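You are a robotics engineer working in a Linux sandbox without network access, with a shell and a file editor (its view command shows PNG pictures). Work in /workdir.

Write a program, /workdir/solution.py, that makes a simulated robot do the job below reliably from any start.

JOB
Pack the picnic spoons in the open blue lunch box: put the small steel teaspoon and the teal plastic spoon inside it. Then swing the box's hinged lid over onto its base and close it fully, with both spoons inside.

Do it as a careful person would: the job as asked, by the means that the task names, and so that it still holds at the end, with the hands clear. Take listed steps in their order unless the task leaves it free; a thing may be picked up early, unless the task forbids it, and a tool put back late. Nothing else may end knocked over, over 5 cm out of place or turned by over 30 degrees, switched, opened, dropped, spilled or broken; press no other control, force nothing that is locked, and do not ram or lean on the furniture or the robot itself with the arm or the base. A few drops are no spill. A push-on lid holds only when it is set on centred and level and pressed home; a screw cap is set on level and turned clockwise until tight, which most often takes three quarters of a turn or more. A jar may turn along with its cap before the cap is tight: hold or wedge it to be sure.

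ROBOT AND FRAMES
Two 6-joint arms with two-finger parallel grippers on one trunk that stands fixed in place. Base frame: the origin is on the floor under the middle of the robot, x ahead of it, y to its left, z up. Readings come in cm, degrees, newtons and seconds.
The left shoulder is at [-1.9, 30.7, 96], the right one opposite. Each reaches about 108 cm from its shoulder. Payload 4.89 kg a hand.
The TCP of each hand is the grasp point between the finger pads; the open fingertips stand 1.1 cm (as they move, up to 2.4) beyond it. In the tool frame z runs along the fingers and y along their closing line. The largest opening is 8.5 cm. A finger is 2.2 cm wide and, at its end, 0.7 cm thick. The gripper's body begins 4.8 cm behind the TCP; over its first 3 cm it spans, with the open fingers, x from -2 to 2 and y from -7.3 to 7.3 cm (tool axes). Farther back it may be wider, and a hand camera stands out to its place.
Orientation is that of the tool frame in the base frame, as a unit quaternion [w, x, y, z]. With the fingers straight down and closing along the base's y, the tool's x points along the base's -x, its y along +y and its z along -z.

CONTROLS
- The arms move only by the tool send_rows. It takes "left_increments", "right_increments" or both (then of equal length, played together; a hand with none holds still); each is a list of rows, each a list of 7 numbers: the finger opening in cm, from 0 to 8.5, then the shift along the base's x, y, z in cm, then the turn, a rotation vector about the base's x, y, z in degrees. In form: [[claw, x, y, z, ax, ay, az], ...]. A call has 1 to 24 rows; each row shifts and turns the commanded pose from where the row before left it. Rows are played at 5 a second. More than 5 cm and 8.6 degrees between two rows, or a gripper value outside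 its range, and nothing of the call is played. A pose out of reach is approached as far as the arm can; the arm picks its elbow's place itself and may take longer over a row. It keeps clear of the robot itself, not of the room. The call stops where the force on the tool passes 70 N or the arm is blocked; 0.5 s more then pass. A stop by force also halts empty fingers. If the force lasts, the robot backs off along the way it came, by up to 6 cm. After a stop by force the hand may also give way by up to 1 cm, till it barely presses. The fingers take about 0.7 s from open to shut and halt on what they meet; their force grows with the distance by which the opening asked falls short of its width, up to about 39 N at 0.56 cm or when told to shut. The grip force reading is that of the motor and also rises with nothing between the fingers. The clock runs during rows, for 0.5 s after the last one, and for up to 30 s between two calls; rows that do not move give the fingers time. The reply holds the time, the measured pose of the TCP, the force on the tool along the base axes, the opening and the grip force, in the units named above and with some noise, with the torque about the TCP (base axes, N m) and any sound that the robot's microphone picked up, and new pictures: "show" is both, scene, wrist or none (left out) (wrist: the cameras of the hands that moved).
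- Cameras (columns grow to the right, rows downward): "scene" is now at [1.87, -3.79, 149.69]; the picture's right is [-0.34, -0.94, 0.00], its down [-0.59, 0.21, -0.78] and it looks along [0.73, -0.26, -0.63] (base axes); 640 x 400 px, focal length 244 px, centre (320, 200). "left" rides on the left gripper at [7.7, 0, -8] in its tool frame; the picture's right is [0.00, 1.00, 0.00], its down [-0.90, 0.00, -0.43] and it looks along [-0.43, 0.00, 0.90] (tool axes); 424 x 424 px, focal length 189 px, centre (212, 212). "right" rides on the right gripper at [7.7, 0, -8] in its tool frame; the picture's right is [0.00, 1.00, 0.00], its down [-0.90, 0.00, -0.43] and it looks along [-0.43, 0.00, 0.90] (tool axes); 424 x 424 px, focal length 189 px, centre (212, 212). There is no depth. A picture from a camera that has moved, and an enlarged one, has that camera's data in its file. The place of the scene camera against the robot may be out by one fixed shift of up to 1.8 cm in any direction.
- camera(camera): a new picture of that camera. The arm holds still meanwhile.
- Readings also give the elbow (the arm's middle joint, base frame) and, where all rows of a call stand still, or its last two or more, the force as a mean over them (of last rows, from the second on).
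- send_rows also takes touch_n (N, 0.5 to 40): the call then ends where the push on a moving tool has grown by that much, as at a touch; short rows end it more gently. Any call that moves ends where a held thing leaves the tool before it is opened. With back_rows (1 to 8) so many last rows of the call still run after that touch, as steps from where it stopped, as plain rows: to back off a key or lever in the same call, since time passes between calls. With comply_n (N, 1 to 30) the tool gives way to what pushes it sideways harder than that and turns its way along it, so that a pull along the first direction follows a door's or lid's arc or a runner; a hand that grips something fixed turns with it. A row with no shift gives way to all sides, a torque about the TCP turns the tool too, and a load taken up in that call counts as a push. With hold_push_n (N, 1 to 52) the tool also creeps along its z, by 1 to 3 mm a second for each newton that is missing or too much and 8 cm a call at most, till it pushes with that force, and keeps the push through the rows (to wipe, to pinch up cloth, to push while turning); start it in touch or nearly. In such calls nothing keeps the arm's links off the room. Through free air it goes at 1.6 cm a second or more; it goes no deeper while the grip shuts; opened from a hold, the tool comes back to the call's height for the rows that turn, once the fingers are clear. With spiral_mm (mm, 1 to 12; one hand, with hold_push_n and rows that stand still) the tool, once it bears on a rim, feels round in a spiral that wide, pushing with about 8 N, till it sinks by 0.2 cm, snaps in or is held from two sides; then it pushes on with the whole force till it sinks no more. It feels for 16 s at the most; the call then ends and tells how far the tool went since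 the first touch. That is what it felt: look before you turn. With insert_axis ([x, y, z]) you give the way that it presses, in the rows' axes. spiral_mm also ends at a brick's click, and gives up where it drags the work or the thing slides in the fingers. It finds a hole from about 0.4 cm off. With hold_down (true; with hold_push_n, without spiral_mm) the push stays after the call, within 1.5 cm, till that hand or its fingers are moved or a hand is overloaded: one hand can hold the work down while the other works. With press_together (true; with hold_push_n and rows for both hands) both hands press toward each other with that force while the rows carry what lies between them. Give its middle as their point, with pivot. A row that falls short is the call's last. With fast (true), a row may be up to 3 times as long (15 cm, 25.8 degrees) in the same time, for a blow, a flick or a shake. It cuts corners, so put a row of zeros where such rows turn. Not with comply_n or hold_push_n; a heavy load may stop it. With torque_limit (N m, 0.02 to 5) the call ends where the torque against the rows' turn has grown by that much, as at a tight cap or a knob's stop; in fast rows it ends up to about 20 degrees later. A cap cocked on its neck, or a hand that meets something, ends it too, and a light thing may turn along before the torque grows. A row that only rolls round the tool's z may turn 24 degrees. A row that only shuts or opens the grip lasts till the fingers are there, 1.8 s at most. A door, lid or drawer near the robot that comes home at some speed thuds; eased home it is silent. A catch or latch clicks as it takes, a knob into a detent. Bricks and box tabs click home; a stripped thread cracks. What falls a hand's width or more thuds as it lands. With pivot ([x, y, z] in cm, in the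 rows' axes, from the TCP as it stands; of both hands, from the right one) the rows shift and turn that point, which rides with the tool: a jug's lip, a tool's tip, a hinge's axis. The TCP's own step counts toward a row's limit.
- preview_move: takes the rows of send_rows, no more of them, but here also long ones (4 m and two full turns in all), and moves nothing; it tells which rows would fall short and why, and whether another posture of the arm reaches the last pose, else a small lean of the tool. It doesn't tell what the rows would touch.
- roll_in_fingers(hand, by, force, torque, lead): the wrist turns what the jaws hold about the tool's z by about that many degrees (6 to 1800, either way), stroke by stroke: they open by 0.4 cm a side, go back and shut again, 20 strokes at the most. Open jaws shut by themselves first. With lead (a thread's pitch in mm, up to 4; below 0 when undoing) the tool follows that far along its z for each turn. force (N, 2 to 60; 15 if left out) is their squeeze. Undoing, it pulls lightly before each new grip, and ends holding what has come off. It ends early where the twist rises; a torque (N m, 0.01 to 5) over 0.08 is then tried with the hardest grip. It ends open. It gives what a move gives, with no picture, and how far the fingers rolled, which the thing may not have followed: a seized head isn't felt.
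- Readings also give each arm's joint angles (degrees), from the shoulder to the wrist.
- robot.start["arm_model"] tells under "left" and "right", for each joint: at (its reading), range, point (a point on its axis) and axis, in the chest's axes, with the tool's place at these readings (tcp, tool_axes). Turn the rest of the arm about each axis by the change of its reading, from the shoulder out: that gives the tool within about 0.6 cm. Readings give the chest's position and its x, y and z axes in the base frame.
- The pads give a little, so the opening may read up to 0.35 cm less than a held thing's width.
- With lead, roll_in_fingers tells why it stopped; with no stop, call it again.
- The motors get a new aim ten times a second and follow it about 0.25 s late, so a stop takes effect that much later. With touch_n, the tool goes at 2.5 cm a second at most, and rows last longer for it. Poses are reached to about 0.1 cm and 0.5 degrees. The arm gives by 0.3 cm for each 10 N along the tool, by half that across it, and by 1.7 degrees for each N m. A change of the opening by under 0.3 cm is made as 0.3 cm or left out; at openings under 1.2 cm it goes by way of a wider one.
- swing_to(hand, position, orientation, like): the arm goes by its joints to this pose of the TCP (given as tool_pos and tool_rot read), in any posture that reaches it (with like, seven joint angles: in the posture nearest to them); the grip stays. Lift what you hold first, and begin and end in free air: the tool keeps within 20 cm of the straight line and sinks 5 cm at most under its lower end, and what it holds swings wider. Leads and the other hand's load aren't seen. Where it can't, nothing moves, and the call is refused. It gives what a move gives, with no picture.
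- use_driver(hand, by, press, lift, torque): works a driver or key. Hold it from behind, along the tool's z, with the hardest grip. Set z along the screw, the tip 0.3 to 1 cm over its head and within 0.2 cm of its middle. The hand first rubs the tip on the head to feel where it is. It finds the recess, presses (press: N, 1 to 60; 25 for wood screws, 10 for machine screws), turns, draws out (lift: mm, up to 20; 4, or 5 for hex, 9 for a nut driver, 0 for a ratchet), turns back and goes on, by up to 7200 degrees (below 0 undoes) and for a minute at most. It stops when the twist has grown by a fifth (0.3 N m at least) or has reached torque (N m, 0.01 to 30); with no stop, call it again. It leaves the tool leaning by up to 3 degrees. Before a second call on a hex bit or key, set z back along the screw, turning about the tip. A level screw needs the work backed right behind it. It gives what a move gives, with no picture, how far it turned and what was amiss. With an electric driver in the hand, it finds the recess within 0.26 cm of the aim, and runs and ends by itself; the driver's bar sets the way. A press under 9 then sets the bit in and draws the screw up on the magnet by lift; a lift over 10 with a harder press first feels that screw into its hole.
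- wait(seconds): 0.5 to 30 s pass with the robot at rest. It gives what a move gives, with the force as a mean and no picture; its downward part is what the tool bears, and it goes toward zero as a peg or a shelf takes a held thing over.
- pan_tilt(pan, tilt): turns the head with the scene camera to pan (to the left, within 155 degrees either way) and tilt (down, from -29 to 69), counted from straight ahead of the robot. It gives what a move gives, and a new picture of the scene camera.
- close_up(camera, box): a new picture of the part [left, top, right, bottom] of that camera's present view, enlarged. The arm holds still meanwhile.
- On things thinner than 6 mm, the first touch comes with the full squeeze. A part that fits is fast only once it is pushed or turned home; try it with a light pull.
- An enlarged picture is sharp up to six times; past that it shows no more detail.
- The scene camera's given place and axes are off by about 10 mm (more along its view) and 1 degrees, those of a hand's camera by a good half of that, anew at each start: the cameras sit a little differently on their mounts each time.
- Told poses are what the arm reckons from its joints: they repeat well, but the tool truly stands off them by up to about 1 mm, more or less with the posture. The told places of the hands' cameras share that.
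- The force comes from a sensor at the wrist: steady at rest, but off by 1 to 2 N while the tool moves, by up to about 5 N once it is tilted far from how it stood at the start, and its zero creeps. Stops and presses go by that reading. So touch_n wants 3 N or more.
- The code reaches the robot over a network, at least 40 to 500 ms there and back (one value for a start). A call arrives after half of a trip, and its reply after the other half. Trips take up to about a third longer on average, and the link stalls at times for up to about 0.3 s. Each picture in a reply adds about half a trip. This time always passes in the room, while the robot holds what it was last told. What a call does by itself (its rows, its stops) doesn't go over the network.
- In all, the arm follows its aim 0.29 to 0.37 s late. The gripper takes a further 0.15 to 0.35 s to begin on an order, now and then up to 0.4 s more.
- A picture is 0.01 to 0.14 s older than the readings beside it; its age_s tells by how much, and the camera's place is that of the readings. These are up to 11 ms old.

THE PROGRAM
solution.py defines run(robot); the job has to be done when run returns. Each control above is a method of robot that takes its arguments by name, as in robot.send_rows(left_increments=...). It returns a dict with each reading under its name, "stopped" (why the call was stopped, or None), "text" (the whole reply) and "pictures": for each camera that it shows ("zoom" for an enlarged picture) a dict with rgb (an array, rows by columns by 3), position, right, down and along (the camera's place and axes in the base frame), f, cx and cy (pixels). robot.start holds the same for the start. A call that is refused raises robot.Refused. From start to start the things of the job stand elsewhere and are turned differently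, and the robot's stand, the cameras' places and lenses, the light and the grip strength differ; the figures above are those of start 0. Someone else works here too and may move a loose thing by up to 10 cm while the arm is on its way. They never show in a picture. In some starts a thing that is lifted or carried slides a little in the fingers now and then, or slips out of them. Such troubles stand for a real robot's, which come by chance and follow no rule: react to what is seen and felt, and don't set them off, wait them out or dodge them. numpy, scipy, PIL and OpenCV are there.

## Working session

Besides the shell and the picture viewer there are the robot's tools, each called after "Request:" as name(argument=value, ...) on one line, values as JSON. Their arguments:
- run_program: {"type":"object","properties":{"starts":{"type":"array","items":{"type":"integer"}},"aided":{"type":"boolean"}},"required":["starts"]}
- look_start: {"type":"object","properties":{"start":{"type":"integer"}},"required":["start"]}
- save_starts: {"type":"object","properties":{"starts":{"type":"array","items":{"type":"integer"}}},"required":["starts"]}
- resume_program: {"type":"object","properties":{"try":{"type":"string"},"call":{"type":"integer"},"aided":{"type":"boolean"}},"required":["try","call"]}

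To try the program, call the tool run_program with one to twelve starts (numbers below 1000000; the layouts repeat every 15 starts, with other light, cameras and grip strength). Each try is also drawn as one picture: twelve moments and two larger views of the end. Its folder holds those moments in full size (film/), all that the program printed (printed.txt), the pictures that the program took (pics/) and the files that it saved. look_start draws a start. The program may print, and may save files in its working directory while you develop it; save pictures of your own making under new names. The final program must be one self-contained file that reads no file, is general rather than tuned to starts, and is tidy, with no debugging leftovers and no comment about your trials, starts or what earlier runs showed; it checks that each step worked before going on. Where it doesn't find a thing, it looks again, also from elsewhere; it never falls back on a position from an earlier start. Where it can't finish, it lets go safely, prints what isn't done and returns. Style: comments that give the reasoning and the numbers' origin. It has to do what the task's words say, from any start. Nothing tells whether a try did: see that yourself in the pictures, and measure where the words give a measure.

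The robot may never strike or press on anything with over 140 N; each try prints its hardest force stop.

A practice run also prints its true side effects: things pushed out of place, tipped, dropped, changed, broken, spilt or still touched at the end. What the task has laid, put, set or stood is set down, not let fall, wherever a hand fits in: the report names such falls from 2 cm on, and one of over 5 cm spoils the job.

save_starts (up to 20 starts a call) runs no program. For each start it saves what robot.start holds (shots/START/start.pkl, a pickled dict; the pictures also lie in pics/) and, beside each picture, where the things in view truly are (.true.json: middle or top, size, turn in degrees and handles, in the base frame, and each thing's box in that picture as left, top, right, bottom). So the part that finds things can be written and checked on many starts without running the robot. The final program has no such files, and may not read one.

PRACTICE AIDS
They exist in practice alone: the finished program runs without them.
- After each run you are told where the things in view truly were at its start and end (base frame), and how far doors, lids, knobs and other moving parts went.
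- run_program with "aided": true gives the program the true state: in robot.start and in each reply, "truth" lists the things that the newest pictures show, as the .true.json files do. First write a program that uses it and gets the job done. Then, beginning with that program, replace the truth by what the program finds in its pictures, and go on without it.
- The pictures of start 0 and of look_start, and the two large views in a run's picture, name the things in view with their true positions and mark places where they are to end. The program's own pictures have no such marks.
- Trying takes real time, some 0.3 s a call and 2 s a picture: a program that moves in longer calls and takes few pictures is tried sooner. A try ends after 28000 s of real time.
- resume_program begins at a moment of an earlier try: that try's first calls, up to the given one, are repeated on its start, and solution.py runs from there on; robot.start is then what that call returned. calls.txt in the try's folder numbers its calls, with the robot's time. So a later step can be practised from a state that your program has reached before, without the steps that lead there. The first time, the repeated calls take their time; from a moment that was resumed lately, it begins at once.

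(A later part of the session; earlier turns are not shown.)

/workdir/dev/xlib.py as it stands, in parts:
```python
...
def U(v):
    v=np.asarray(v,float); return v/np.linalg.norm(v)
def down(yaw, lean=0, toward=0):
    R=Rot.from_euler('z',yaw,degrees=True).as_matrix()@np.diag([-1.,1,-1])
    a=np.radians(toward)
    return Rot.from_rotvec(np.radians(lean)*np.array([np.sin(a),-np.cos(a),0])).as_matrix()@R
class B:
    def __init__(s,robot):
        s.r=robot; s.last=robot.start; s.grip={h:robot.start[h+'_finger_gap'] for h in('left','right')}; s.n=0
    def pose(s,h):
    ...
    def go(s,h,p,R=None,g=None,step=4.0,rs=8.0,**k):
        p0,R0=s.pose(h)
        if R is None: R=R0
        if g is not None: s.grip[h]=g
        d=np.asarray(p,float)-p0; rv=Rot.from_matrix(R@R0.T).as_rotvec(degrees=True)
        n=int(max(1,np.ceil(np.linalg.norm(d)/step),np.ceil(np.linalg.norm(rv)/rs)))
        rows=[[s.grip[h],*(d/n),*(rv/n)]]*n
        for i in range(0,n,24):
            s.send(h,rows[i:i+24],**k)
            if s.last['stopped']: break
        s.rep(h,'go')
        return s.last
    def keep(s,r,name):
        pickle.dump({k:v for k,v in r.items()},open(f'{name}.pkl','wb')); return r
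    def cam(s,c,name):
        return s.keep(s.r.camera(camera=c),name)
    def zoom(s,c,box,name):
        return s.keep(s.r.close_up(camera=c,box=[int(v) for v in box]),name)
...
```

Request:
resume_program(try="004_start0", call=40, aided=true)

```text
start 0: the program ran to its end; ended at 117 s after 26 calls; force stops 0; side effects: none; picture: runs/005_start0/film.png
truly, at the start (base frame, cm): teaspoon middle [73.6, -5.1, 91.7], turned -99.0 degrees; lunch box top [69.8, -27.3, 91.4], turned 123.0 degrees; teal plastic spoon middle [58.9, 21.0, 91.7], turned -127.0 degrees; lunch box lid middle [60.4, -33.3, 102.0], turned to 105.0 degrees (shut 0.0, open 105.0); lid middle [82.7, -44.5, 112.0], turned -177.0 degrees; lunch box middle [69.8, -27.3, 93.1], turned 123.0 degrees
truly, at the end (base frame, cm): teaspoon middle [73.6, -5.1, 91.7], turned -99.0 degrees; teal plastic spoon middle [58.9, 21.0, 91.7], turned -127.0 degrees; lunch box lid middle [70.1, -27.1, 97.7], turned to -0.0 degrees (shut 0.0, open 105.0); lunch box middle [69.9, -27.2, 93.2], turned 123.0 degrees; lid middle [82.7, -44.5, 112.0], turned -177.0 degrees; water bottle middle [82.7, -44.5, 101.6], turned -177.0 degrees; vacuum flask middle [105.6, -41.4, 103.6], turned -177.0 degrees; flask cup middle [105.6, -41.4, 114.2], turned -177.0 degrees; dish cloth middle [70.2, 47.0, 91.1], its own corners [[54.0, 62.1, 91.1], [55.1, 31.9, 91.2], [85.5, 32.4, 91.1], [84.4, 62.6, 91.3]], 100% lying open; yellow bowl middle [104.1, -25.5, 138.5], turned -177.0 degrees; pink bowl middle [103.4, -10.5, 138.5], turned -177.0 degrees
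truly, parts that move: lunch box lid turns from 0 (shut) to 105 (open) degrees: 105 at the start, -0 to 105 on the way, -0 at the end
, 0.8] gap 0.0 27.8 stop None []
2.6 ([], ['stopped', 'text', 'truth', 'pictures'])
 t 80.6 [74.06, -24.52, 102.97] F [-0.1, 0.0, 0.8] gap 0.0 28.5 stop None []
2.6 ([], ['stopped', 'text', 'truth', 'pictures'])
 t 82.2 [74.05, -24.51, 102.77] F [-0.4, -0.8, 1.0] gap 0.0 28.2 stop None []
2.6 ([], ['stopped', 'text', 'truth', 'pictures'])
 t 83.8 [74.04, -24.51, 102.46] F [0.4, -0.6, 0.6] gap 0.0 28.3 stop None []
2.6 ([], ['stopped', 'text', 'truth', 'pictures'])
 t 85.5 [74.05, -24.51, 102.27] F [0.2, -0.3, 0.7] gap 0.0 28.0 stop None []
2.6 ([], ['stopped', 'text', 'truth', 'pictures'])
 t 87.1 [74.07, -24.51, 101.95] F [-0.2, -0.4, 0.7] gap 0.0 27.7 stop None []
2.6 ([], ['stopped', 'text', 'truth', 'pictures'])
 t 88.7 [74.06, -24.51, 101.77] F [0.8, -0.3, 1.1] gap 0.0 28.7 stop None []
2.6 ([], ['stopped', 'text', 'truth', 'pictures'])
 t 90.4 [74.04, -24.51, 101.48] F [-0.3, 0.6, 1.0] gap 0.0 29.1 stop None []
2.6 ([], ['stopped', 'text', 'truth', 'pictures'])
 t 92.0 [74.05, -24.51, 101.43] F [-0.6, 0.1, 4.6] gap 0.0 28.3 stop None []
2.4 ([], ['stopped', 'text', 'truth', 'pictures'])
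 t 93.6 [74.06, -24.49, 101.37] F [-0.9, 0.0, 7.7] gap 0.0 28.9 stop None []
2.1 ([], ['stopped', 'text', 'truth', 'pictures'])
 t 95.3 [74.09, -24.5, 101.31] F [-1.9, -0.2, 11.5] gap 0.0 29.0 stop None []
1.9 ([], ['stopped', 'text', 'truth', 'pictures'])
 t 96.9 [74.09, -24.5, 101.21] F [-2.5, -0.4, 15.1] gap 0.0 28.8 stop None []
1.6 ([], ['stopped', 'text', 'truth', 'pictures'])
 t 98.5 [74.15, -24.45, 100.91] F [1.5, 1.4, 13.7] gap 0.0 28.6 stop None ['heard: click']
0.2 (['heard: click'], ['stopped', 'text', 'heard', 'truth', 'pictures'])
 t 100.2 [74.16, -24.45, 100.87] F [1.5, 1.2, 17.5] gap 0.0 28.7 stop None []
-0.0 ([], ['stopped', 'text', 'truth', 'pictures'])
 t 101.8 [74.15, -24.45, 100.86] F [0.9, 1.3, 21.8] gap 0.0 28.8 stop None []
-0.0 ([], ['stopped', 'text', 'truth', 'pictures'])
 t 103.4 [74.15, -24.44, 100.86] F [0.4, 0.8, 27.6] gap 0.0 29.2 stop None []
-0.0 ([], ['stopped', 'text', 'truth', 'pictures'])
go t 105.1 [74.04, -24.6, 110.56] F [-0.1, -0.4, -0.6] gap 0.0 28.1 stop None []
{'name': 'lunch box lid', 'centre': [70.1, -27.1, 97.7], 'handles': [[76.0, -23.3, 96.1]], 'moves': 'turns', 'axis': [0.54, -0.84, 0.0], 'pivot': [63.9, -31.0, 95.5], 'now': -0.0, 'shut_open': [0.0, 105.0]}
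go t 110.8 [77.48, -22.29, 112.01] F [0.0, -0.3, -0.5] gap 0.0 28.6 stop None []
go t 117.2 [73.99, -24.59, 108.09] F [0.1, -0.2, 0.7] gap 0.0 28.2 stop None []
```

```bash
cd /workdir; cat > dev/e5.py <<'EOF'
def run(robot):
    b=B(robot); S=robot.start
    b.keep(S,'start')
    b.go('right',[52,-24,123],down(0,15,0))
    b.go('left',[52,20,123],down(0,15,0))
    L=b.cam('left','L'); R=b.cam('right','R')
    b.zoom('left',[62,0,362,300],'Lz')
    T={}
    for r in (S,L,R):
        for t in r['truth']:
            if 'top' not in t: T[t['name']]=t
    lid=T['lunch box lid']; piv=np.array(lid['pivot']); fr=U([*(piv-np.array(lid['centre']))[:2],0]); C=piv+7*fr
    b.go('right',[42,-45,125],down(0))
    for n in ('teaspoon','teal plastic spoon'):
        c=np.array(T[n]['centre'])
        az=np.degrees(np.arctan2(c[1]-42,c[0]-6)); u=np.array([np.cos(np.radians(az)),np.sin(np.radians(az)),0])
        p=c-6*u; p[2]=114
        b.go('left',p,down(az,15,az),g=3.5)
        b.cam('left',n[:4])
    b.go('left',[42,45,125],down(0))
    az=np.degrees(np.arctan2(C[1]+42,C[0]-6)); u=np.array([np.cos(np.radians(az)),np.sin(np.radians(az)),0])
    p=C-10*u; p[2]=118
    b.go('right',[p[0],p[1],120],down(az,20,az),g=0)
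    b.cam('right','box')
    b.go('right',[35,-50,125],down(0))
    b.keep(robot.pan_tilt(pan=0,tilt=25),'scene')
EOF
cat dev/xlib.py dev/e5.py | sed "s/        s.rep(h,'go')//" > solution.py
```

```text
(no output)
```

Request:
run_program(starts=[15,16,17,18,19,20,21,22], aided=true)

```text
start 15: the program crashed; ended at 0 s after 1 calls; force stops 0; side effects: none; picture: runs/006_start15/film.png
truly, at the start (base frame, cm): teaspoon middle [73.6, -5.1, 91.7], turned -99.0 degrees; lunch box top [69.8, -27.3, 91.4], turned 123.0 degrees; teal plastic spoon middle [58.9, 21.0, 91.7], turned -127.0 degrees; lunch box lid middle [60.4, -33.3, 102.0], turned to 105.0 degrees (shut 0.0, open 105.0); lid middle [82.7, -44.5, 112.0], turned -177.0 degrees; lunch box middle [69.8, -27.3, 93.1], turned 123.0 degrees
truly, at the end (base frame, cm): teaspoon middle [73.6, -5.1, 91.7], turned -99.0 degrees; lunch box top [69.8, -27.3, 91.4], turned 123.0 degrees; teal plastic spoon middle [58.9, 21.0, 91.7], turned -127.0 degrees; lunch box lid middle [60.4, -33.3, 102.0], turned to 105.0 degrees (shut 0.0, open 105.0); lid middle [82.7, -44.5, 112.0], turned -177.0 degrees; lunch box middle [69.8, -27.3, 93.1], turned 123.0 degrees
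truly, parts that move: lunch box lid turns from 0 (shut) to 105 (open) degrees: 105 at the start, 105 to 105 on the way, 105 at the end
Traceback (most recent call last):
  File "solution.py", line 49, in run
    b.go('right',[52,-24,123],down(0,15,0))
    ~~~~^^^^^^^^^^^^^^^^^^^^^^^^^^^^^^^^^^^
  File "solution.py", line 30, in go
    s.send(h,rows[i:i+24],**k)
    ~~~~~~^^^^^^^^^^^^^^^^^^^^
  File "solution.py", line 17, in send
    s.last=s.r.send_rows(**{h+'_increments':[[float(v) for v in r] for r in rows]},**k)
           ~~~~~~~~~~~~~^^^^^^^^^^^^^^^^^^^^^^^^^^^^^^^^^^^^^^^^^^^^^^^^^^^^^^^^^^^^^^^
Refused: 8.52 is not a number from 0 to 8.5

start 16: the program crashed; ended at 0 s after 1 calls; force stops 0; side effects: none; picture: runs/006_start16/film.png
truly, at the start (base frame, cm): teaspoon middle [69.4, 21.5, 91.7], turned -175.0 degrees; lunch box top [65.9, -5.2, 91.4], turned -176.0 degrees; teal plastic spoon middle [72.2, 30.4, 91.7], turned -179.0 degrees; lunch box lid middle [66.7, -16.4, 102.0], turned to 105.0 degrees (shut 0.0, open 105.0); lunch box middle [65.9, -5.2, 93.1], turned -176.0 degrees
truly, at the end (base frame, cm): teaspoon middle [69.4, 21.5, 91.7], turned -175.0 degrees; lunch box top [65.9, -5.2, 91.4], turned -176.0 degrees; teal plastic spoon middle [72.2, 30.4, 91.7], turned -179.0 degrees; lunch box lid middle [66.7, -16.4, 102.0], turned to 105.0 degrees (shut 0.0, open 105.0); lunch box middle [65.9, -5.2, 93.1], turned -176.0 degrees
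truly, parts that move: lunch box lid turns from 0 (shut) to 105 (open) degrees: 105 at the start, 105 to 105 on the way, 105 at the end
Traceback (most recent call last):
  File "solution.py", line 49, in run
    b.go('right',[52,-24,123],down(0,15,0))
    ~~~~^^^^^^^^^^^^^^^^^^^^^^^^^^^^^^^^^^^
  File "solution.py", line 30, in go
    s.send(h,rows[i:i+24],**k)
    ~~~~~~^^^^^^^^^^^^^^^^^^^^
  File "solution.py", line 17, in send
    s.last=s.r.send_rows(**{h+'_increments':[[float(v) for v in r] for r in rows]},**k)
           ~~~~~~~~~~~~~^^^^^^^^^^^^^^^^^^^^^^^^^^^^^^^^^^^^^^^^^^^^^^^^^^^^^^^^^^^^^^^
Refused: 8.51 is not a number from 0 to 8.5

start 17: the program crashed; ended at 0 s after 1 calls; force stops 0; side effects: none; picture: runs/006_start17/film.png
truly, at the start (base frame, cm): teaspoon middle [58.4, 6.5, 91.7], turned -42.0 degrees; lunch box top [80.9, -24.5, 91.4], turned -23.0 degrees; teal plastic spoon middle [64.2, 28.6, 91.7], turned -168.0 degrees; lunch box lid middle [85.3, -14.2, 102.0], turned to 105.0 degrees (shut 0.0, open 105.0)
truly, at the end (base frame, cm): teaspoon middle [58.4, 6.5, 91.7], turned -42.0 degrees; lunch box top [80.9, -24.5, 91.4], turned -23.0 degrees; teal plastic spoon middle [64.2, 28.6, 91.7], turned -168.0 degrees; lunch box lid middle [85.3, -14.2, 102.0], turned to 105.0 degrees (shut 0.0, open 105.0)
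truly, parts that move: lunch box lid turns from 0 (shut) to 105 (open) degrees: 105 at the start, 105 to 105 on the way, 105 at the end
Traceback (most recent call last):
  File "solution.py", line 49, in run
    b.go('right',[52,-24,123],down(0,15,0))
    ~~~~^^^^^^^^^^^^^^^^^^^^^^^^^^^^^^^^^^^
  File "solution.py", line 30, in go
    s.send(h,rows[i:i+24],**k)
    ~~~~~~^^^^^^^^^^^^^^^^^^^^
  File "solution.py", line 17, in send
    s.last=s.r.send_rows(**{h+'_increments':[[float(v) for v in r] for r in rows]},**k)
           ~~~~~~~~~~~~~^^^^^^^^^^^^^^^^^^^^^^^^^^^^^^^^^^^^^^^^^^^^^^^^^^^^^^^^^^^^^^^
Refused: 8.53 is not a number from 0 to 8.5

start 18: the program crashed; ended at 0 s after 1 calls; force stops 0; side effects: none; picture: runs/006_start18/film.png
truly, at the start (base frame, cm): teaspoon middle [72.7, 8.2, 91.7], turned 64.0 degrees; lunch box top [77.1, -19.0, 91.4], turned 103.0 degrees; teal plastic spoon middle [81.9, 23.0, 91.7], turned -140.0 degrees; lunch box lid middle [66.2, -21.5, 102.0], turned to 105.0 degrees (shut 0.0, open 105.0)
truly, at the end (base frame, cm): teaspoon middle [72.7, 8.2, 91.7], turned 64.0 degrees; lunch box top [77.1, -19.0, 91.4], turned 103.0 degrees; teal plastic spoon middle [81.9, 23.0, 91.7], turned -140.0 degrees; lunch box lid middle [66.2, -21.5, 102.0], turned to 105.0 degrees (shut 0.0, open 105.0)
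truly, parts that move: lunch box lid turns from 0 (shut) to 105 (open) degrees: 105 at the start, 105 to 105 on the way, 105 at the end
Traceback (most recent call last):
  File "solution.py", line 49, in run
    b.go('right',[52,-24,123],down(0,15,0))
    ~~~~^^^^^^^^^^^^^^^^^^^^^^^^^^^^^^^^^^^
  File "solution.py", line 30, in go
    s.send(h,rows[i:i+24],**k)
    ~~~~~~^^^^^^^^^^^^^^^^^^^^
  File "solution.py", line 17, in send
    s.last=s.r.send_rows(**{h+'_increments':[[float(v) for v in r] for r in rows]},**k)
           ~~~~~~~~~~~~~^^^^^^^^^^^^^^^^^^^^^^^^^^^^^^^^^^^^^^^^^^^^^^^^^^^^^^^^^^^^^^^
Refused: 8.53 is not a number from 0 to 8.5

start 19: the program crashed; ended at 0 s after 1 calls; force stops 0; side effects: none; picture: runs/006_start19/film.png
truly, at the start (base frame, cm): teaspoon middle [91.9, 4.1, 91.7], turned -105.0 degrees; lunch box top [92.3, -13.2, 91.4], turned -11.0 degrees; teal plastic spoon middle [87.1, 21.3, 91.6], turned -6.0 degrees; lunch box lid middle [94.4, -2.3, 102.0], turned to 105.0 degrees (shut 0.0, open 105.0)
truly, at the end (base frame, cm): teaspoon middle [91.9, 4.1, 91.7], turned -105.0 degrees; lunch box top [92.3, -13.2, 91.4], turned -11.0 degrees; teal plastic spoon middle [87.1, 21.3, 91.6], turned -6.0 degrees; lunch box lid middle [94.4, -2.3, 102.0], turned to 105.0 degrees (shut 0.0, open 105.0)
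truly, parts that move: lunch box lid turns from 0 (shut) to 105 (open) degrees: 105 at the start, 105 to 105 on the way, 105 at the end
Traceback (most recent call last):
  File "solution.py", line 49, in run
    b.go('right',[52,-24,123],down(0,15,0))
    ~~~~^^^^^^^^^^^^^^^^^^^^^^^^^^^^^^^^^^^
  File "solution.py", line 30, in go
    s.send(h,rows[i:i+24],**k)
    ~~~~~~^^^^^^^^^^^^^^^^^^^^
  File "solution.py", line 17, in send
    s.last=s.r.send_rows(**{h+'_increments':[[float(v) for v in r] for r in rows]},**k)
           ~~~~~~~~~~~~~^^^^^^^^^^^^^^^^^^^^^^^^^^^^^^^^^^^^^^^^^^^^^^^^^^^^^^^^^^^^^^^
Refused: 8.51 is not a number from 0 to 8.5

start 20: the program crashed; ended at 0 s after 1 calls; force stops 0; side effects: none; picture: runs/006_start20/film.png
truly, at the start (base frame, cm): teaspoon middle [78.4, 6.6, 91.7], turned -37.0 degrees; lunch box top [89.5, -17.3, 91.4], turned -35.0 degrees; teal plastic spoon middle [69.0, 22.3, 91.7], turned 165.0 degrees; lunch box lid middle [96.0, -8.2, 102.0], turned to 105.0 degrees (shut 0.0, open 105.0)
truly, at the end (base frame, cm): teaspoon middle [78.4, 6.6, 91.7], turned -37.0 degrees; lunch box top [89.5, -17.3, 91.4], turned -35.0 degrees; teal plastic spoon middle [69.0, 22.3, 91.7], turned 165.0 degrees; lunch box lid middle [96.0, -8.2, 102.0], turned to 105.0 degrees (shut 0.0, open 105.0)
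truly, parts that move: lunch box lid turns from 0 (shut) to 105 (open) degrees: 105 at the start, 105 to 105 on the way, 105 at the end
Traceback (most recent call last):
  File "solution.py", line 49, in run
    b.go('right',[52,-24,123],down(0,15,0))
    ~~~~^^^^^^^^^^^^^^^^^^^^^^^^^^^^^^^^^^^
  File "solution.py", line 30, in go
    s.send(h,rows[i:i+24],**k)
    ~~~~~~^^^^^^^^^^^^^^^^^^^^
  File "solution.py", line 17, in send
    s.last=s.r.send_rows(**{h+'_increments':[[float(v) for v in r] for r in rows]},**k)
           ~~~~~~~~~~~~~^^^^^^^^^^^^^^^^^^^^^^^^^^^^^^^^^^^^^^^^^^^^^^^^^^^^^^^^^^^^^^^
Refused: 8.53 is not a number from 0 to 8.5

start 21: the program crashed; ended at 0 s after 1 calls; force stops 0; side effects: none; picture: runs/006_start21/film.png
truly, at the start (base frame, cm): teaspoon middle [59.4, 10.7, 91.7], turned -20.0 degrees; lunch box top [74.3, -16.2, 91.4], turned 165.0 degrees; teal plastic spoon middle [74.1, 13.6, 91.7], turned -62.0 degrees; lunch box lid middle [71.5, -27.0, 102.0], turned to 105.0 degrees (shut 0.0, open 105.0)
truly, at the end (base frame, cm): teaspoon middle [59.4, 10.7, 91.7], turned -20.0 degrees; lunch box top [74.3, -16.2, 91.4], turned 165.0 degrees; teal plastic spoon middle [74.1, 13.6, 91.7], turned -62.0 degrees; lunch box lid middle [71.5, -27.0, 102.0], turned to 105.0 degrees (shut 0.0, open 105.0)
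truly, parts that move: lunch box lid turns from 0 (shut) to 105 (open) degrees: 105 at the start, 105 to 105 on the way, 105 at the end
Traceback (most recent call last):
  File "solution.py", line 49, in run
    b.go('right',[52,-24,123],down(0,15,0))
    ~~~~^^^^^^^^^^^^^^^^^^^^^^^^^^^^^^^^^^^
  File "solution.py", line 30, in go
    s.send(h,rows[i:i+24],**k)
    ~~~~~~^^^^^^^^^^^^^^^^^^^^
  File "solution.py", line 17, in send
    s.last=s.r.send_rows(**{h+'_increments':[[float(v) for v in r] for r in rows]},**k)
           ~~~~~~~~~~~~~^^^^^^^^^^^^^^^^^^^^^^^^^^^^^^^^^^^^^^^^^^^^^^^^^^^^^^^^^^^^^^^
Refused: 8.53 is not a number from 0 to 8.5

start 22: the program crashed; ended at 0 s after 1 calls; force stops 0; side effects: none; picture: runs/006_start22/film.png
truly, at the start (base frame, cm): teaspoon middle [81.8, 1.3, 91.7], turned 166.0 degrees; teal plastic spoon middle [72.5, 22.3, 91.7], turned 107.0 degrees; lunch box lid middle [61.3, -14.0, 102.0], turned to 105.0 degrees (shut 0.0, open 105.0)
truly, at the end (base frame, cm): teaspoon middle [81.8, 1.3, 91.7], turned 166.0 degrees; teal plastic spoon middle [72.5, 22.3, 91.7], turned 107.0 degrees; lunch box lid middle [61.3, -14.0, 102.0], turned to 105.0 degrees (shut 0.0, open 105.0)
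truly, parts that move: lunch box lid turns from 0 (shut) to 105 (open) degrees: 105 at the start, 105 to 105 on the way, 105 at the end
Traceback (most recent call last):
  File "solution.py", line 49, in run
    b.go('right',[52,-24,123],down(0,15,0))
    ~~~~^^^^^^^^^^^^^^^^^^^^^^^^^^^^^^^^^^^
  File "solution.py", line 30, in go
    s.send(h,rows[i:i+24],**k)
    ~~~~~~^^^^^^^^^^^^^^^^^^^^
  File "solution.py", line 17, in send
    s.last=s.r.send_rows(**{h+'_increments':[[float(v) for v in r] for r in rows]},**k)
           ~~~~~~~~~~~~~^^^^^^^^^^^^^^^^^^^^^^^^^^^^^^^^^^^^^^^^^^^^^^^^^^^^^^^^^^^^^^^
Refused: 8.52 is not a number from 0 to 8.5
```

```bash
cd /workdir; sed -i "s/s.grip={h:robot.start\[h+'_finger_gap'\]/s.grip={h:min(8.5,max(0,robot.start[h+'_finger_gap']))/" dev/xlib.py; cat dev/xlib.py dev/e5.py | sed "s/        s.rep(h,'go')//" > solution.py; rm -rf runs/006_*; grep -n "s.grip={" solution.py
```

```text
12:        s.r=robot; s.last=robot.start; s.grip={h:min(8.5,max(0,robot.start[h+'_finger_gap'])) for h in('left','right')}; s.n=0
```

Request:
run_program(starts=[17,19,20,22,25,26], aided=true)

```text
start 17: the program ran to its end; ended at 18 s after 15 calls; force stops 0; side effects: none; picture: runs/007_start17/film.png
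truly, at the start (base frame, cm): teaspoon middle [58.4, 6.5, 91.7], turned -42.0 degrees; lunch box top [80.9, -24.5, 91.4], turned -23.0 degrees; teal plastic spoon middle [64.2, 28.6, 91.7], turned -168.0 degrees; lunch box lid middle [85.3, -14.2, 102.0], turned to 105.0 degrees (shut 0.0, open 105.0)
truly, at the end (base frame, cm): teaspoon middle [58.4, 6.5, 91.7], turned -42.0 degrees; lunch box top [80.9, -24.5, 91.4], turned -23.0 degrees; teal plastic spoon middle [64.2, 28.6, 91.7], turned -168.0 degrees; lunch box lid middle [85.3, -14.2, 102.0], turned to 105.0 degrees (shut 0.0, open 105.0); dish cloth middle [69.5, 50.2, 91.1], its own corners [[53.4, 65.5, 91.1], [54.2, 35.2, 91.2], [84.6, 35.4, 91.1], [83.8, 65.7, 91.3]], 100% lying open
truly, parts that move: lunch box lid turns from 0 (shut) to 105 (open) degrees: 105 at the start, 105 to 105 on the way, 105 at the end; top dish cupboard drawer slides from 0 (shut) to 475 (open) mm: 0 at the start, 0 to 0 on the way, 0 at the end

start 19: the program ran to its end; ended at 31 s after 15 calls; force stops 0; side effects: none; picture: runs/007_start19/film.png
truly, at the start (base frame, cm): teaspoon middle [91.9, 4.1, 91.7], turned -105.0 degrees; lunch box top [92.3, -13.2, 91.4], turned -11.0 degrees; teal plastic spoon middle [87.1, 21.3, 91.6], turned -6.0 degrees; lunch box lid middle [94.4, -2.3, 102.0], turned to 105.0 degrees (shut 0.0, open 105.0)
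truly, at the end (base frame, cm): teaspoon middle [91.9, 4.1, 91.7], turned -105.0 degrees; lunch box top [92.3, -13.2, 91.4], turned -11.0 degrees; teal plastic spoon middle [87.1, 21.3, 91.6], turned -6.0 degrees; lunch box lid middle [94.4, -2.3, 102.0], turned to 105.0 degrees (shut 0.0, open 105.0)
truly, parts that move: lunch box lid turns from 0 (shut) to 105 (open) degrees: 105 at the start, 105 to 105 on the way, 105 at the end

start 20: the program ran to its end; ended at 22 s after 15 calls; force stops 0; side effects: none; picture: runs/007_start20/film.png
truly, at the start (base frame, cm): teaspoon middle [78.4, 6.6, 91.7], turned -37.0 degrees; lunch box top [89.5, -17.3, 91.4], turned -35.0 degrees; teal plastic spoon middle [69.0, 22.3, 91.7], turned 165.0 degrees; lunch box lid middle [96.0, -8.2, 102.0], turned to 105.0 degrees (shut 0.0, open 105.0)
truly, at the end (base frame, cm): teaspoon middle [78.4, 6.6, 91.7], turned -37.0 degrees; lunch box top [89.5, -17.3, 91.4], turned -35.0 degrees; teal plastic spoon middle [69.0, 22.3, 91.7], turned 165.0 degrees; lunch box lid middle [96.0, -8.2, 102.0], turned to 105.0 degrees (shut 0.0, open 105.0)
truly, parts that move: lunch box lid turns from 0 (shut) to 105 (open) degrees: 105 at the start, 105 to 105 on the way, 105 at the end; top dish cupboard drawer slides from 0 (shut) to 475 (open) mm: 0 at the start, 0 to 0 on the way, 0 at the end

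start 22: the program ran to its end; ended at 22 s after 15 calls; force stops 0; side effects: none; picture: runs/007_start22/film.png
truly, at the start (base frame, cm): teaspoon middle [81.8, 1.3, 91.7], turned 166.0 degrees; teal plastic spoon middle [72.5, 22.3, 91.7], turned 107.0 degrees; lunch box lid middle [61.3, -14.0, 102.0], turned to 105.0 degrees (shut 0.0, open 105.0)
truly, at the end (base frame, cm): teaspoon middle [81.8, 1.3, 91.7], turned 166.0 degrees; lunch box top [71.3, -19.0, 91.4], turned 64.0 degrees; teal plastic spoon middle [72.5, 22.3, 91.7], turned 107.0 degrees; lunch box lid middle [61.3, -14.0, 102.0], turned to 105.0 degrees (shut 0.0, open 105.0)
truly, parts that move: lunch box lid turns from 0 (shut) to 105 (open) degrees: 105 at the start, 105 to 105 on the way, 105 at the end; top dish cupboard drawer slides from 0 (shut) to 475 (open) mm: 0 at the start, 0 to 0 on the way, 0 at the end

start 25: the program ran to its end; ended at 18 s after 15 calls; force stops 0; side effects: none; picture: runs/007_start25/film.png
truly, at the start (base frame, cm): teaspoon middle [73.3, 1.9, 91.7], turned 93.0 degrees; lunch box top [72.9, -17.8, 91.4], turned -26.0 degrees; teal plastic spoon middle [69.7, 19.6, 91.7], turned -3.0 degrees; lunch box lid middle [77.9, -7.8, 102.0], turned to 105.0 degrees (shut 0.0, open 105.0)
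truly, at the end (base frame, cm): teaspoon middle [73.3, 1.9, 91.7], turned 93.0 degrees; lunch box top [72.9, -17.8, 91.4], turned -26.0 degrees; teal plastic spoon middle [69.7, 19.6, 91.7], turned -3.0 degrees; lunch box lid middle [77.9, -7.8, 102.0], turned to 105.0 degrees (shut 0.0, open 105.0)
truly, parts that move: lunch box lid turns from 0 (shut) to 105 (open) degrees: 105 at the start, 105 to 105 on the way, 105 at the end; top dish cupboard drawer slides from 0 (shut) to 475 (open) mm: 0 at the start, 0 to 0 on the way, 0 at the end

start 26: the program ran to its end; ended at 19 s after 15 calls; force stops 0; side effects: none; picture: runs/007_start26/film.png
truly, at the start (base frame, cm): teaspoon middle [78.2, 20.5, 91.7], turned -177.0 degrees; lunch box top [73.7, -22.2, 91.4], turned -98.0 degrees; teal plastic spoon middle [64.3, 29.6, 91.7], turned -76.0 degrees; lunch box lid middle [84.8, -23.7, 102.0], turned to 105.0 degrees (shut 0.0, open 105.0)
truly, at the end (base frame, cm): teaspoon middle [78.2, 20.5, 91.7], turned -177.0 degrees; lunch box top [73.7, -22.2, 91.4], turned -98.0 degrees; teal plastic spoon middle [64.3, 29.6, 91.7], turned -76.0 degrees; lunch box lid middle [84.8, -23.7, 102.0], turned to 105.0 degrees (shut 0.0, open 105.0)
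truly, parts that move: lunch box lid turns from 0 (shut) to 105 (open) degrees: 105 at the start, 105 to 105 on the way, 105 at the end
```

```bash
cd /workdir; cat > dev/pk.py <<'EOF'
import pickle, numpy as np
from PIL import Image
def load(run,name):
    r=pickle.load(open(f'/workdir/runs/{run}/{name}.pkl','rb')); return r
def pic(run,name):
    return list(load(run,name)['pictures'].values())[0]
def sheet(ims,cols,out,h=None):
    ims=[Image.fromarray(np.ascontiguousarray(i)) for i in ims]
    if h: ims=[i.resize((int(i.width*h/i.height),h),Image.LANCZOS) for i in ims]
    H=max(i.height for i in ims)
    rows=[ims[i:i+cols] for i in range(0,len(ims),cols)]
    m=Image.new('RGB',(max(sum(i.width for i in r) for r in rows),H*len(rows)))
    for j,r in enumerate(rows):
        x=0
        for i in r: m.paste(i,(x,j*H)); x+=i.width
    m.save(out)
EOF
cd dev; python3 -c "
from pk import *
ims=[]
for s in (17,19,20,22,25,26):
    for n in ('L','R','teas','box'): ims.append(pic(f'007_start{s}',n)['rgb'])
sheet(ims,4,'/workdir/v/a.png',300)
"
```

```text
(no output)
```

View /workdir/v/a.png

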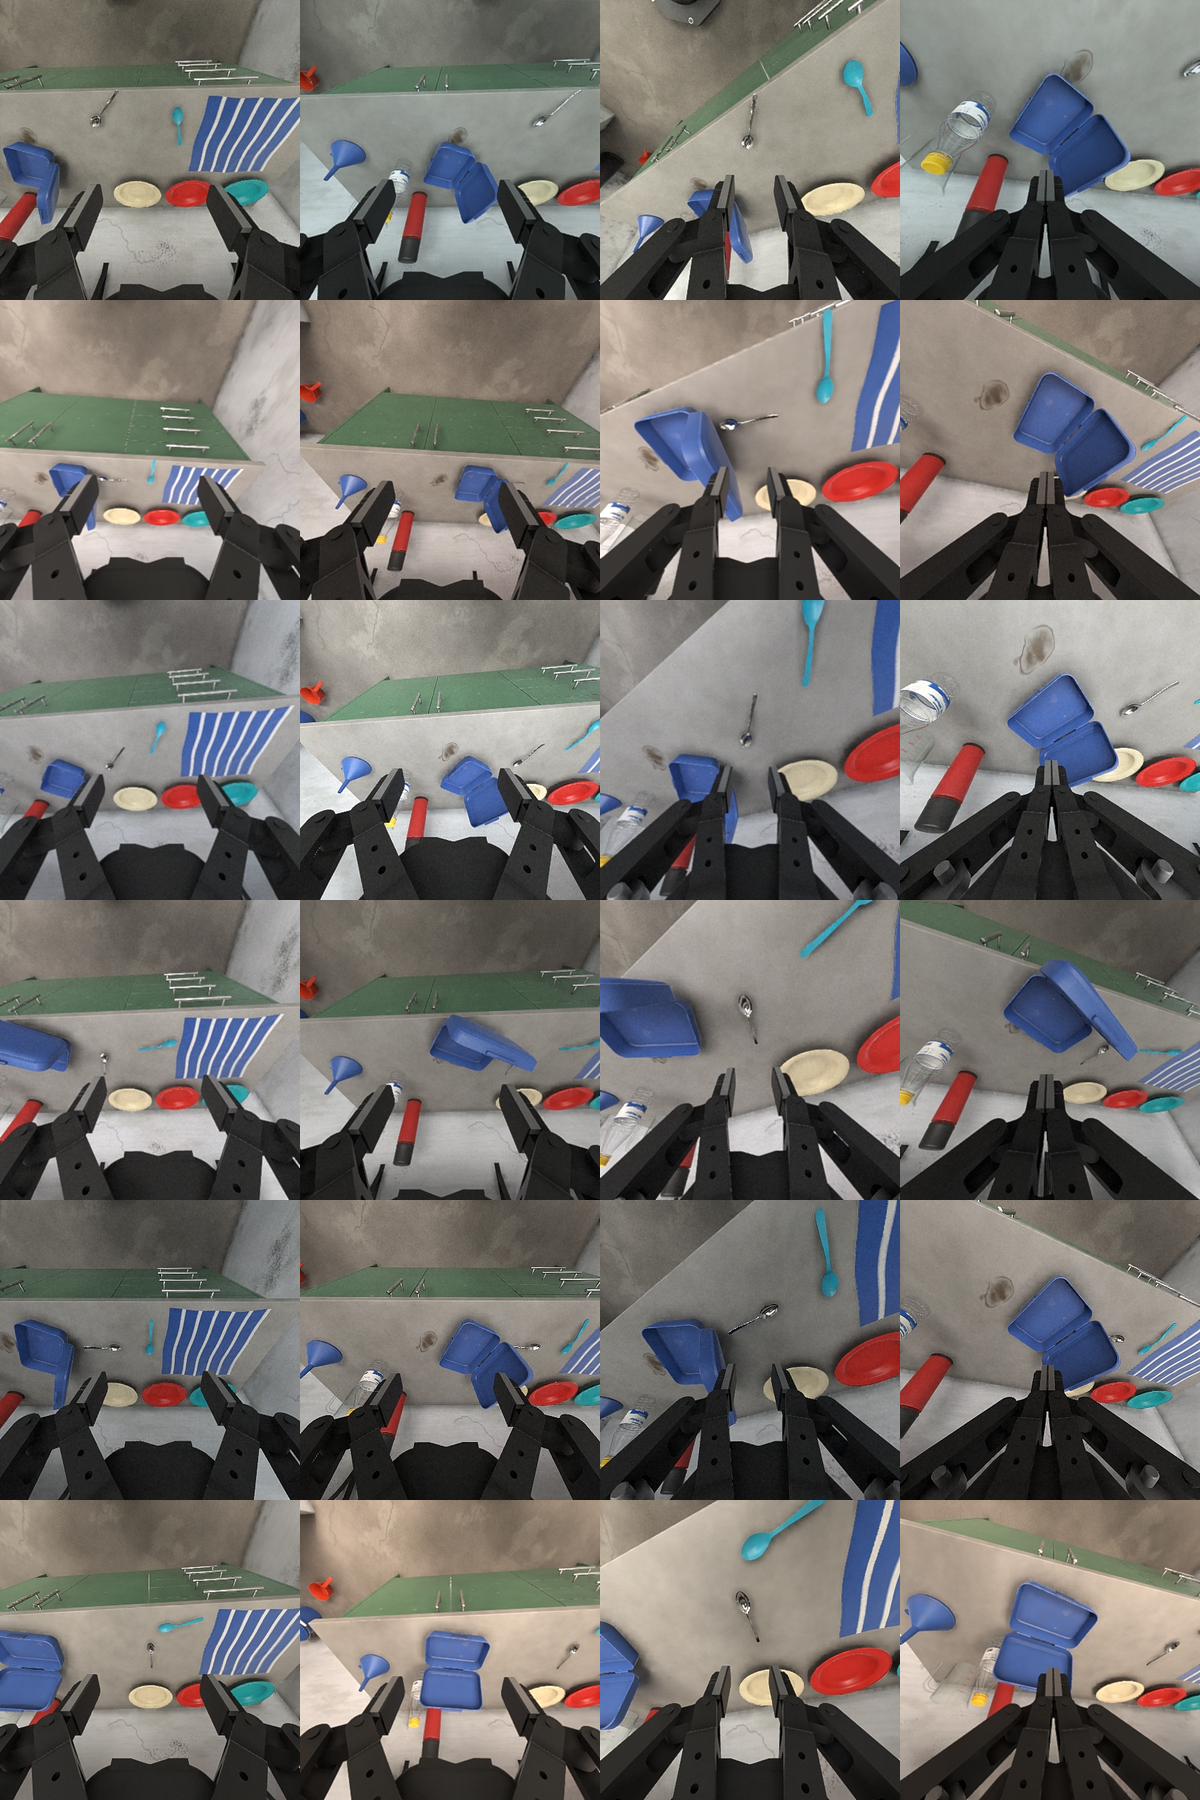

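```bash
cd /workdir/dev; cat > fitmodel.py <<'EOF'
import numpy as np, cv2, sys
from pk import *
from scipy import ndimage as ndi, optimize as opt
def ring(hu,hv,r,z,cu=0):
    a=np.radians(np.arange(0,91,18)); P=[]
    for su,sv in((1,1),(-1,1),(-1,-1),(1,-1)):
        P+=[(cu+su*(hu-r+r*np.cos(t)),sv*(hv-r+r*np.sin(t)),z) for t in a]
    return np.array(P)
def shells(m):
    base=np.vstack([ring(m[0]-.4,m[1]-.4,m[2]-.4,0),ring(m[0],m[1],m[2],0.5),ring(m[3],m[4],m[5],4.3)])
    lid=np.vstack([ring(m[6],m[7],m[5],m[8],7),ring(m[9],m[10],m[11],m[12]-.5,7),ring(m[9]-.4,m[10]-.4,m[11]-.4,m[12],7)])
    return base,lid
def world(m,C,yaw,ang=105):
    base,lid=shells(m); a=np.radians(ang)
    lid=np.stack([-7+lid[:,0]*np.cos(a)-lid[:,2]*np.sin(a),lid[:,1],4.4+lid[:,0]*np.sin(a)+lid[:,2]*np.cos(a)],1)
    c,s=np.cos(yaw),np.sin(yaw); R=np.array([[c,-s,0],[s,c,0],[0,0,1]])
    return base@R.T+C, lid@R.T+C
def prep(p):
    im=p['rgb'].astype(np.float32); mx=im.max(2); g=(mx>60)&(mx-im.min(2)<.3*mx)
    med=np.median(im[g],0); im=cv2.GaussianBlur(im*med.mean()/med,(0,0),0.7)
    R,G,B=im.transpose(2,0,1); m=((B-np.maximum(R,G))>0.2*B+3)
    m=ndi.binary_fill_holes(m)
    return ndi.distance_transform_edt(~m)-ndi.distance_transform_edt(m)+np.where(m,.5,-.5)
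def proj(p,P,e):
    d=(P-p['position'])@np.array([p['right'],p['down'],p['along']]).T
    d=d+e[:3]+np.cross(np.radians(e[3:6]),d)
    return np.array([p['cx']-.5,p['cy']-.5])+p['f']*d[:,:2]/d[:,2:]
data=[]
for gi,(s,(x,y,yaw)) in enumerate({17:(80.9,-24.5,-23),19:(92.3,-13.2,-11),20:(89.5,-17.3,-35),22:(71.3,-19,64),25:(72.9,-17.8,-26),26:(73.7,-22.2,-98)}.items()):
    for n in('R','box'): data.append((pic(f'007_start{s}',n),np.array([x,y,91.]),np.radians(yaw-90),gi,235))
for n in 'bdf': data.append((pic('002_start0',n),np.array([69.8,-27.3,91.]),np.radians(33),6,1000))
data.append((pic('002_start0','h'),np.array([69.8,-27.3,91.]),np.radians(33),7,1000))
sd=[prep(d[0]) for d in data]
m0=np.array([5.8,9.7,1.8,6.6,10.5,2.2,6.7,10.5,0,6.3,10.1,2,3.1]); x=np.r_[m0,np.zeros(48)]
for it in range(4):
    sel=[]
    for p,C,yaw,g,vm in data:
        W=world(x[:13],C,yaw); e=x[13+6*g:19+6*g]; Q=[proj(p,w,e).astype(np.float32) for w in W]; S=[]
        for k in(0,1):
            h=cv2.convexHull(Q[k],returnPoints=False)[:,0]; o=cv2.convexHull(Q[1-k])
            for i,j in zip(h,np.roll(h,1)):
                n=int(np.linalg.norm(Q[k][i]-Q[k][j])/4)+1
                for t in np.arange(n)/n:
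                    q=Q[k][i]*(1-t)+Q[k][j]*t
                    if cv2.pointPolygonTest(o,(float(q[0]),float(q[1])),True)<-3 and 3<q[0]<p['rgb'].shape[1]-3 and 3<q[1]<min(vm,p['rgb'].shape[0]-3): S.append((i+k*72,j+k*72,t))
        sel.append(np.array(S))
    def res(x):
        out=[(x[:13]-m0)*.3,x[13:]*0.5]
        for (p,C,yaw,g,vm),S,D in zip(data,sel,sd):
            W=np.vstack(world(x[:13],C,yaw)); P=W[S[:,0].astype(int)]*(1-S[:,2:])+W[S[:,1].astype(int)]*S[:,2:]
            q=proj(p,P,x[13+6*g:19+6*g]); out.append(ndi.map_coordinates(D,q[:,::-1].T,order=1,mode='nearest'))
        return np.concatenate(out)
    r=opt.least_squares(res,x,loss='cauchy',f_scale=1.5 if it<2 else .8,diff_step=None,max_nfev=25); x=r.x
np.set_printoptions(precision=2,suppress=True)
print(x[:13]); print(x[13:].reshape(-1,6)); print(np.median(abs(r.fun)))
ims=[]
for p,C,yaw,g,vm in data[-4:]:
    im=p['rgb'].copy()
    for w in world(x[:13],C,yaw):
        for q in proj(p,w,x[13+6*g:19+6*g]): cv2.circle(im,(int(round(q[0])),int(round(q[1]))),1,(255,255,0),-1)
    ims.append(im)
sheet(ims,2,'/workdir/v/a.png',424)
EOF
python3 fitmodel.py
```

```text
[ 6.41  9.92  2.89  6.87 10.37  2.49  6.9  10.34  0.05  6.78 10.23  2.77
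  2.58]
[[-0.3   0.73 -0.77  0.61 -0.34  0.23]
 [-0.48  0.58 -1.    0.5   0.34  0.52]
 [ 0.36 -0.45  0.48  0.69 -0.71 -0.01]
 [ 0.37  0.62 -1.23  0.68 -0.48 -0.63]
 [-0.53  0.28  0.6   0.72  0.4  -0.01]
 [ 0.02  0.18 -0.07  0.71  0.29  0.33]
 [ 0.05 -0.54 -0.66 -0.33  0.56 -0.02]
 [-0.83 -0.74 -3.17 -0.89  0.23  0.57]]
0.32731098635480294
```

View /workdir/v/a.png

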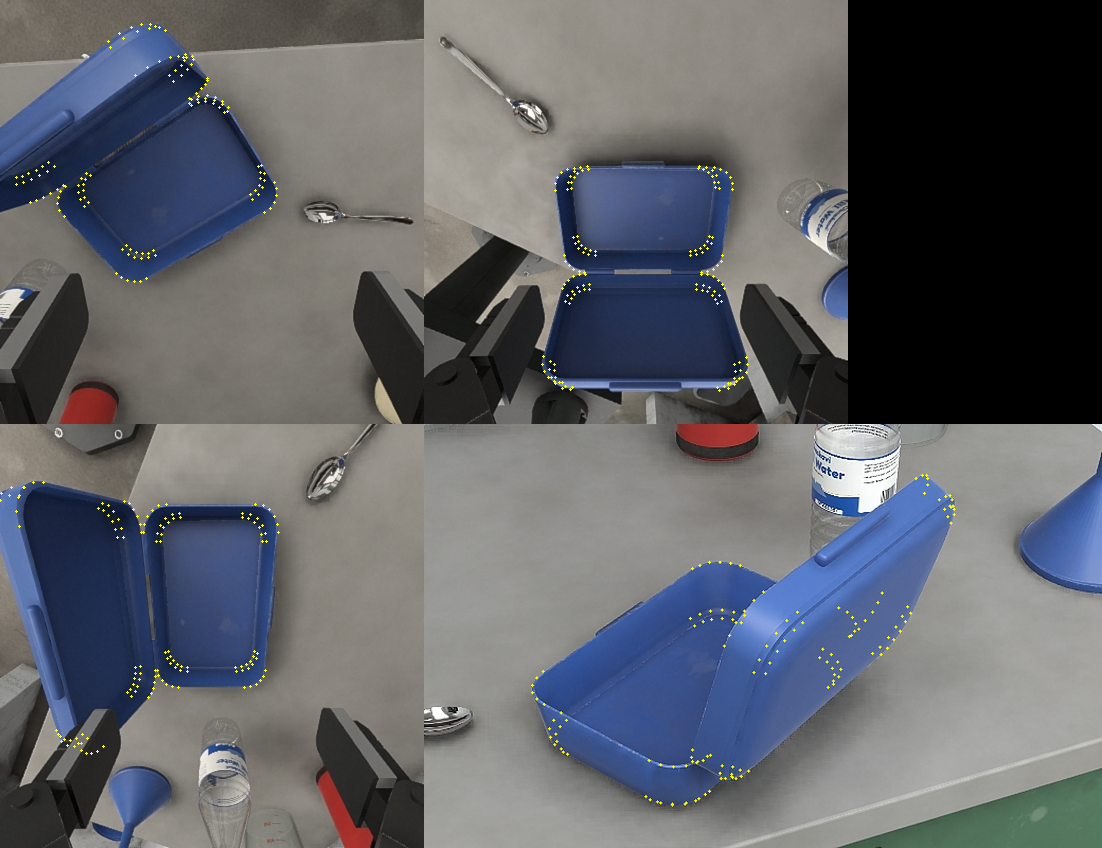

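```bash
cd /workdir/dev; python3 -c "
from pk import *
import cv2
ims=[]
for s,n in ((17,'R'),(20,'R'),(25,'R'),(19,'R')):
    im=pic(f'007_start{s}',n)['rgb'][225:365,70:354].astype(float)
    im=(255*(im/255)**.6).astype(np.uint8)
    im=cv2.resize(im,None,fx=2.6,fy=2.6,interpolation=cv2.INTER_CUBIC)
    ims.append(im)
    im=pic(f'007_start{s}','box')['rgb'][225:365,140:284].astype(float)
    im=(255*(im/255)**.6).astype(np.uint8)
    ims.append(cv2.resize(im,None,fx=2.6,fy=2.6,interpolation=cv2.INTER_CUBIC))
sheet(ims[:6],2,'/workdir/v/a.png')
"
```

```text
(no output)
```

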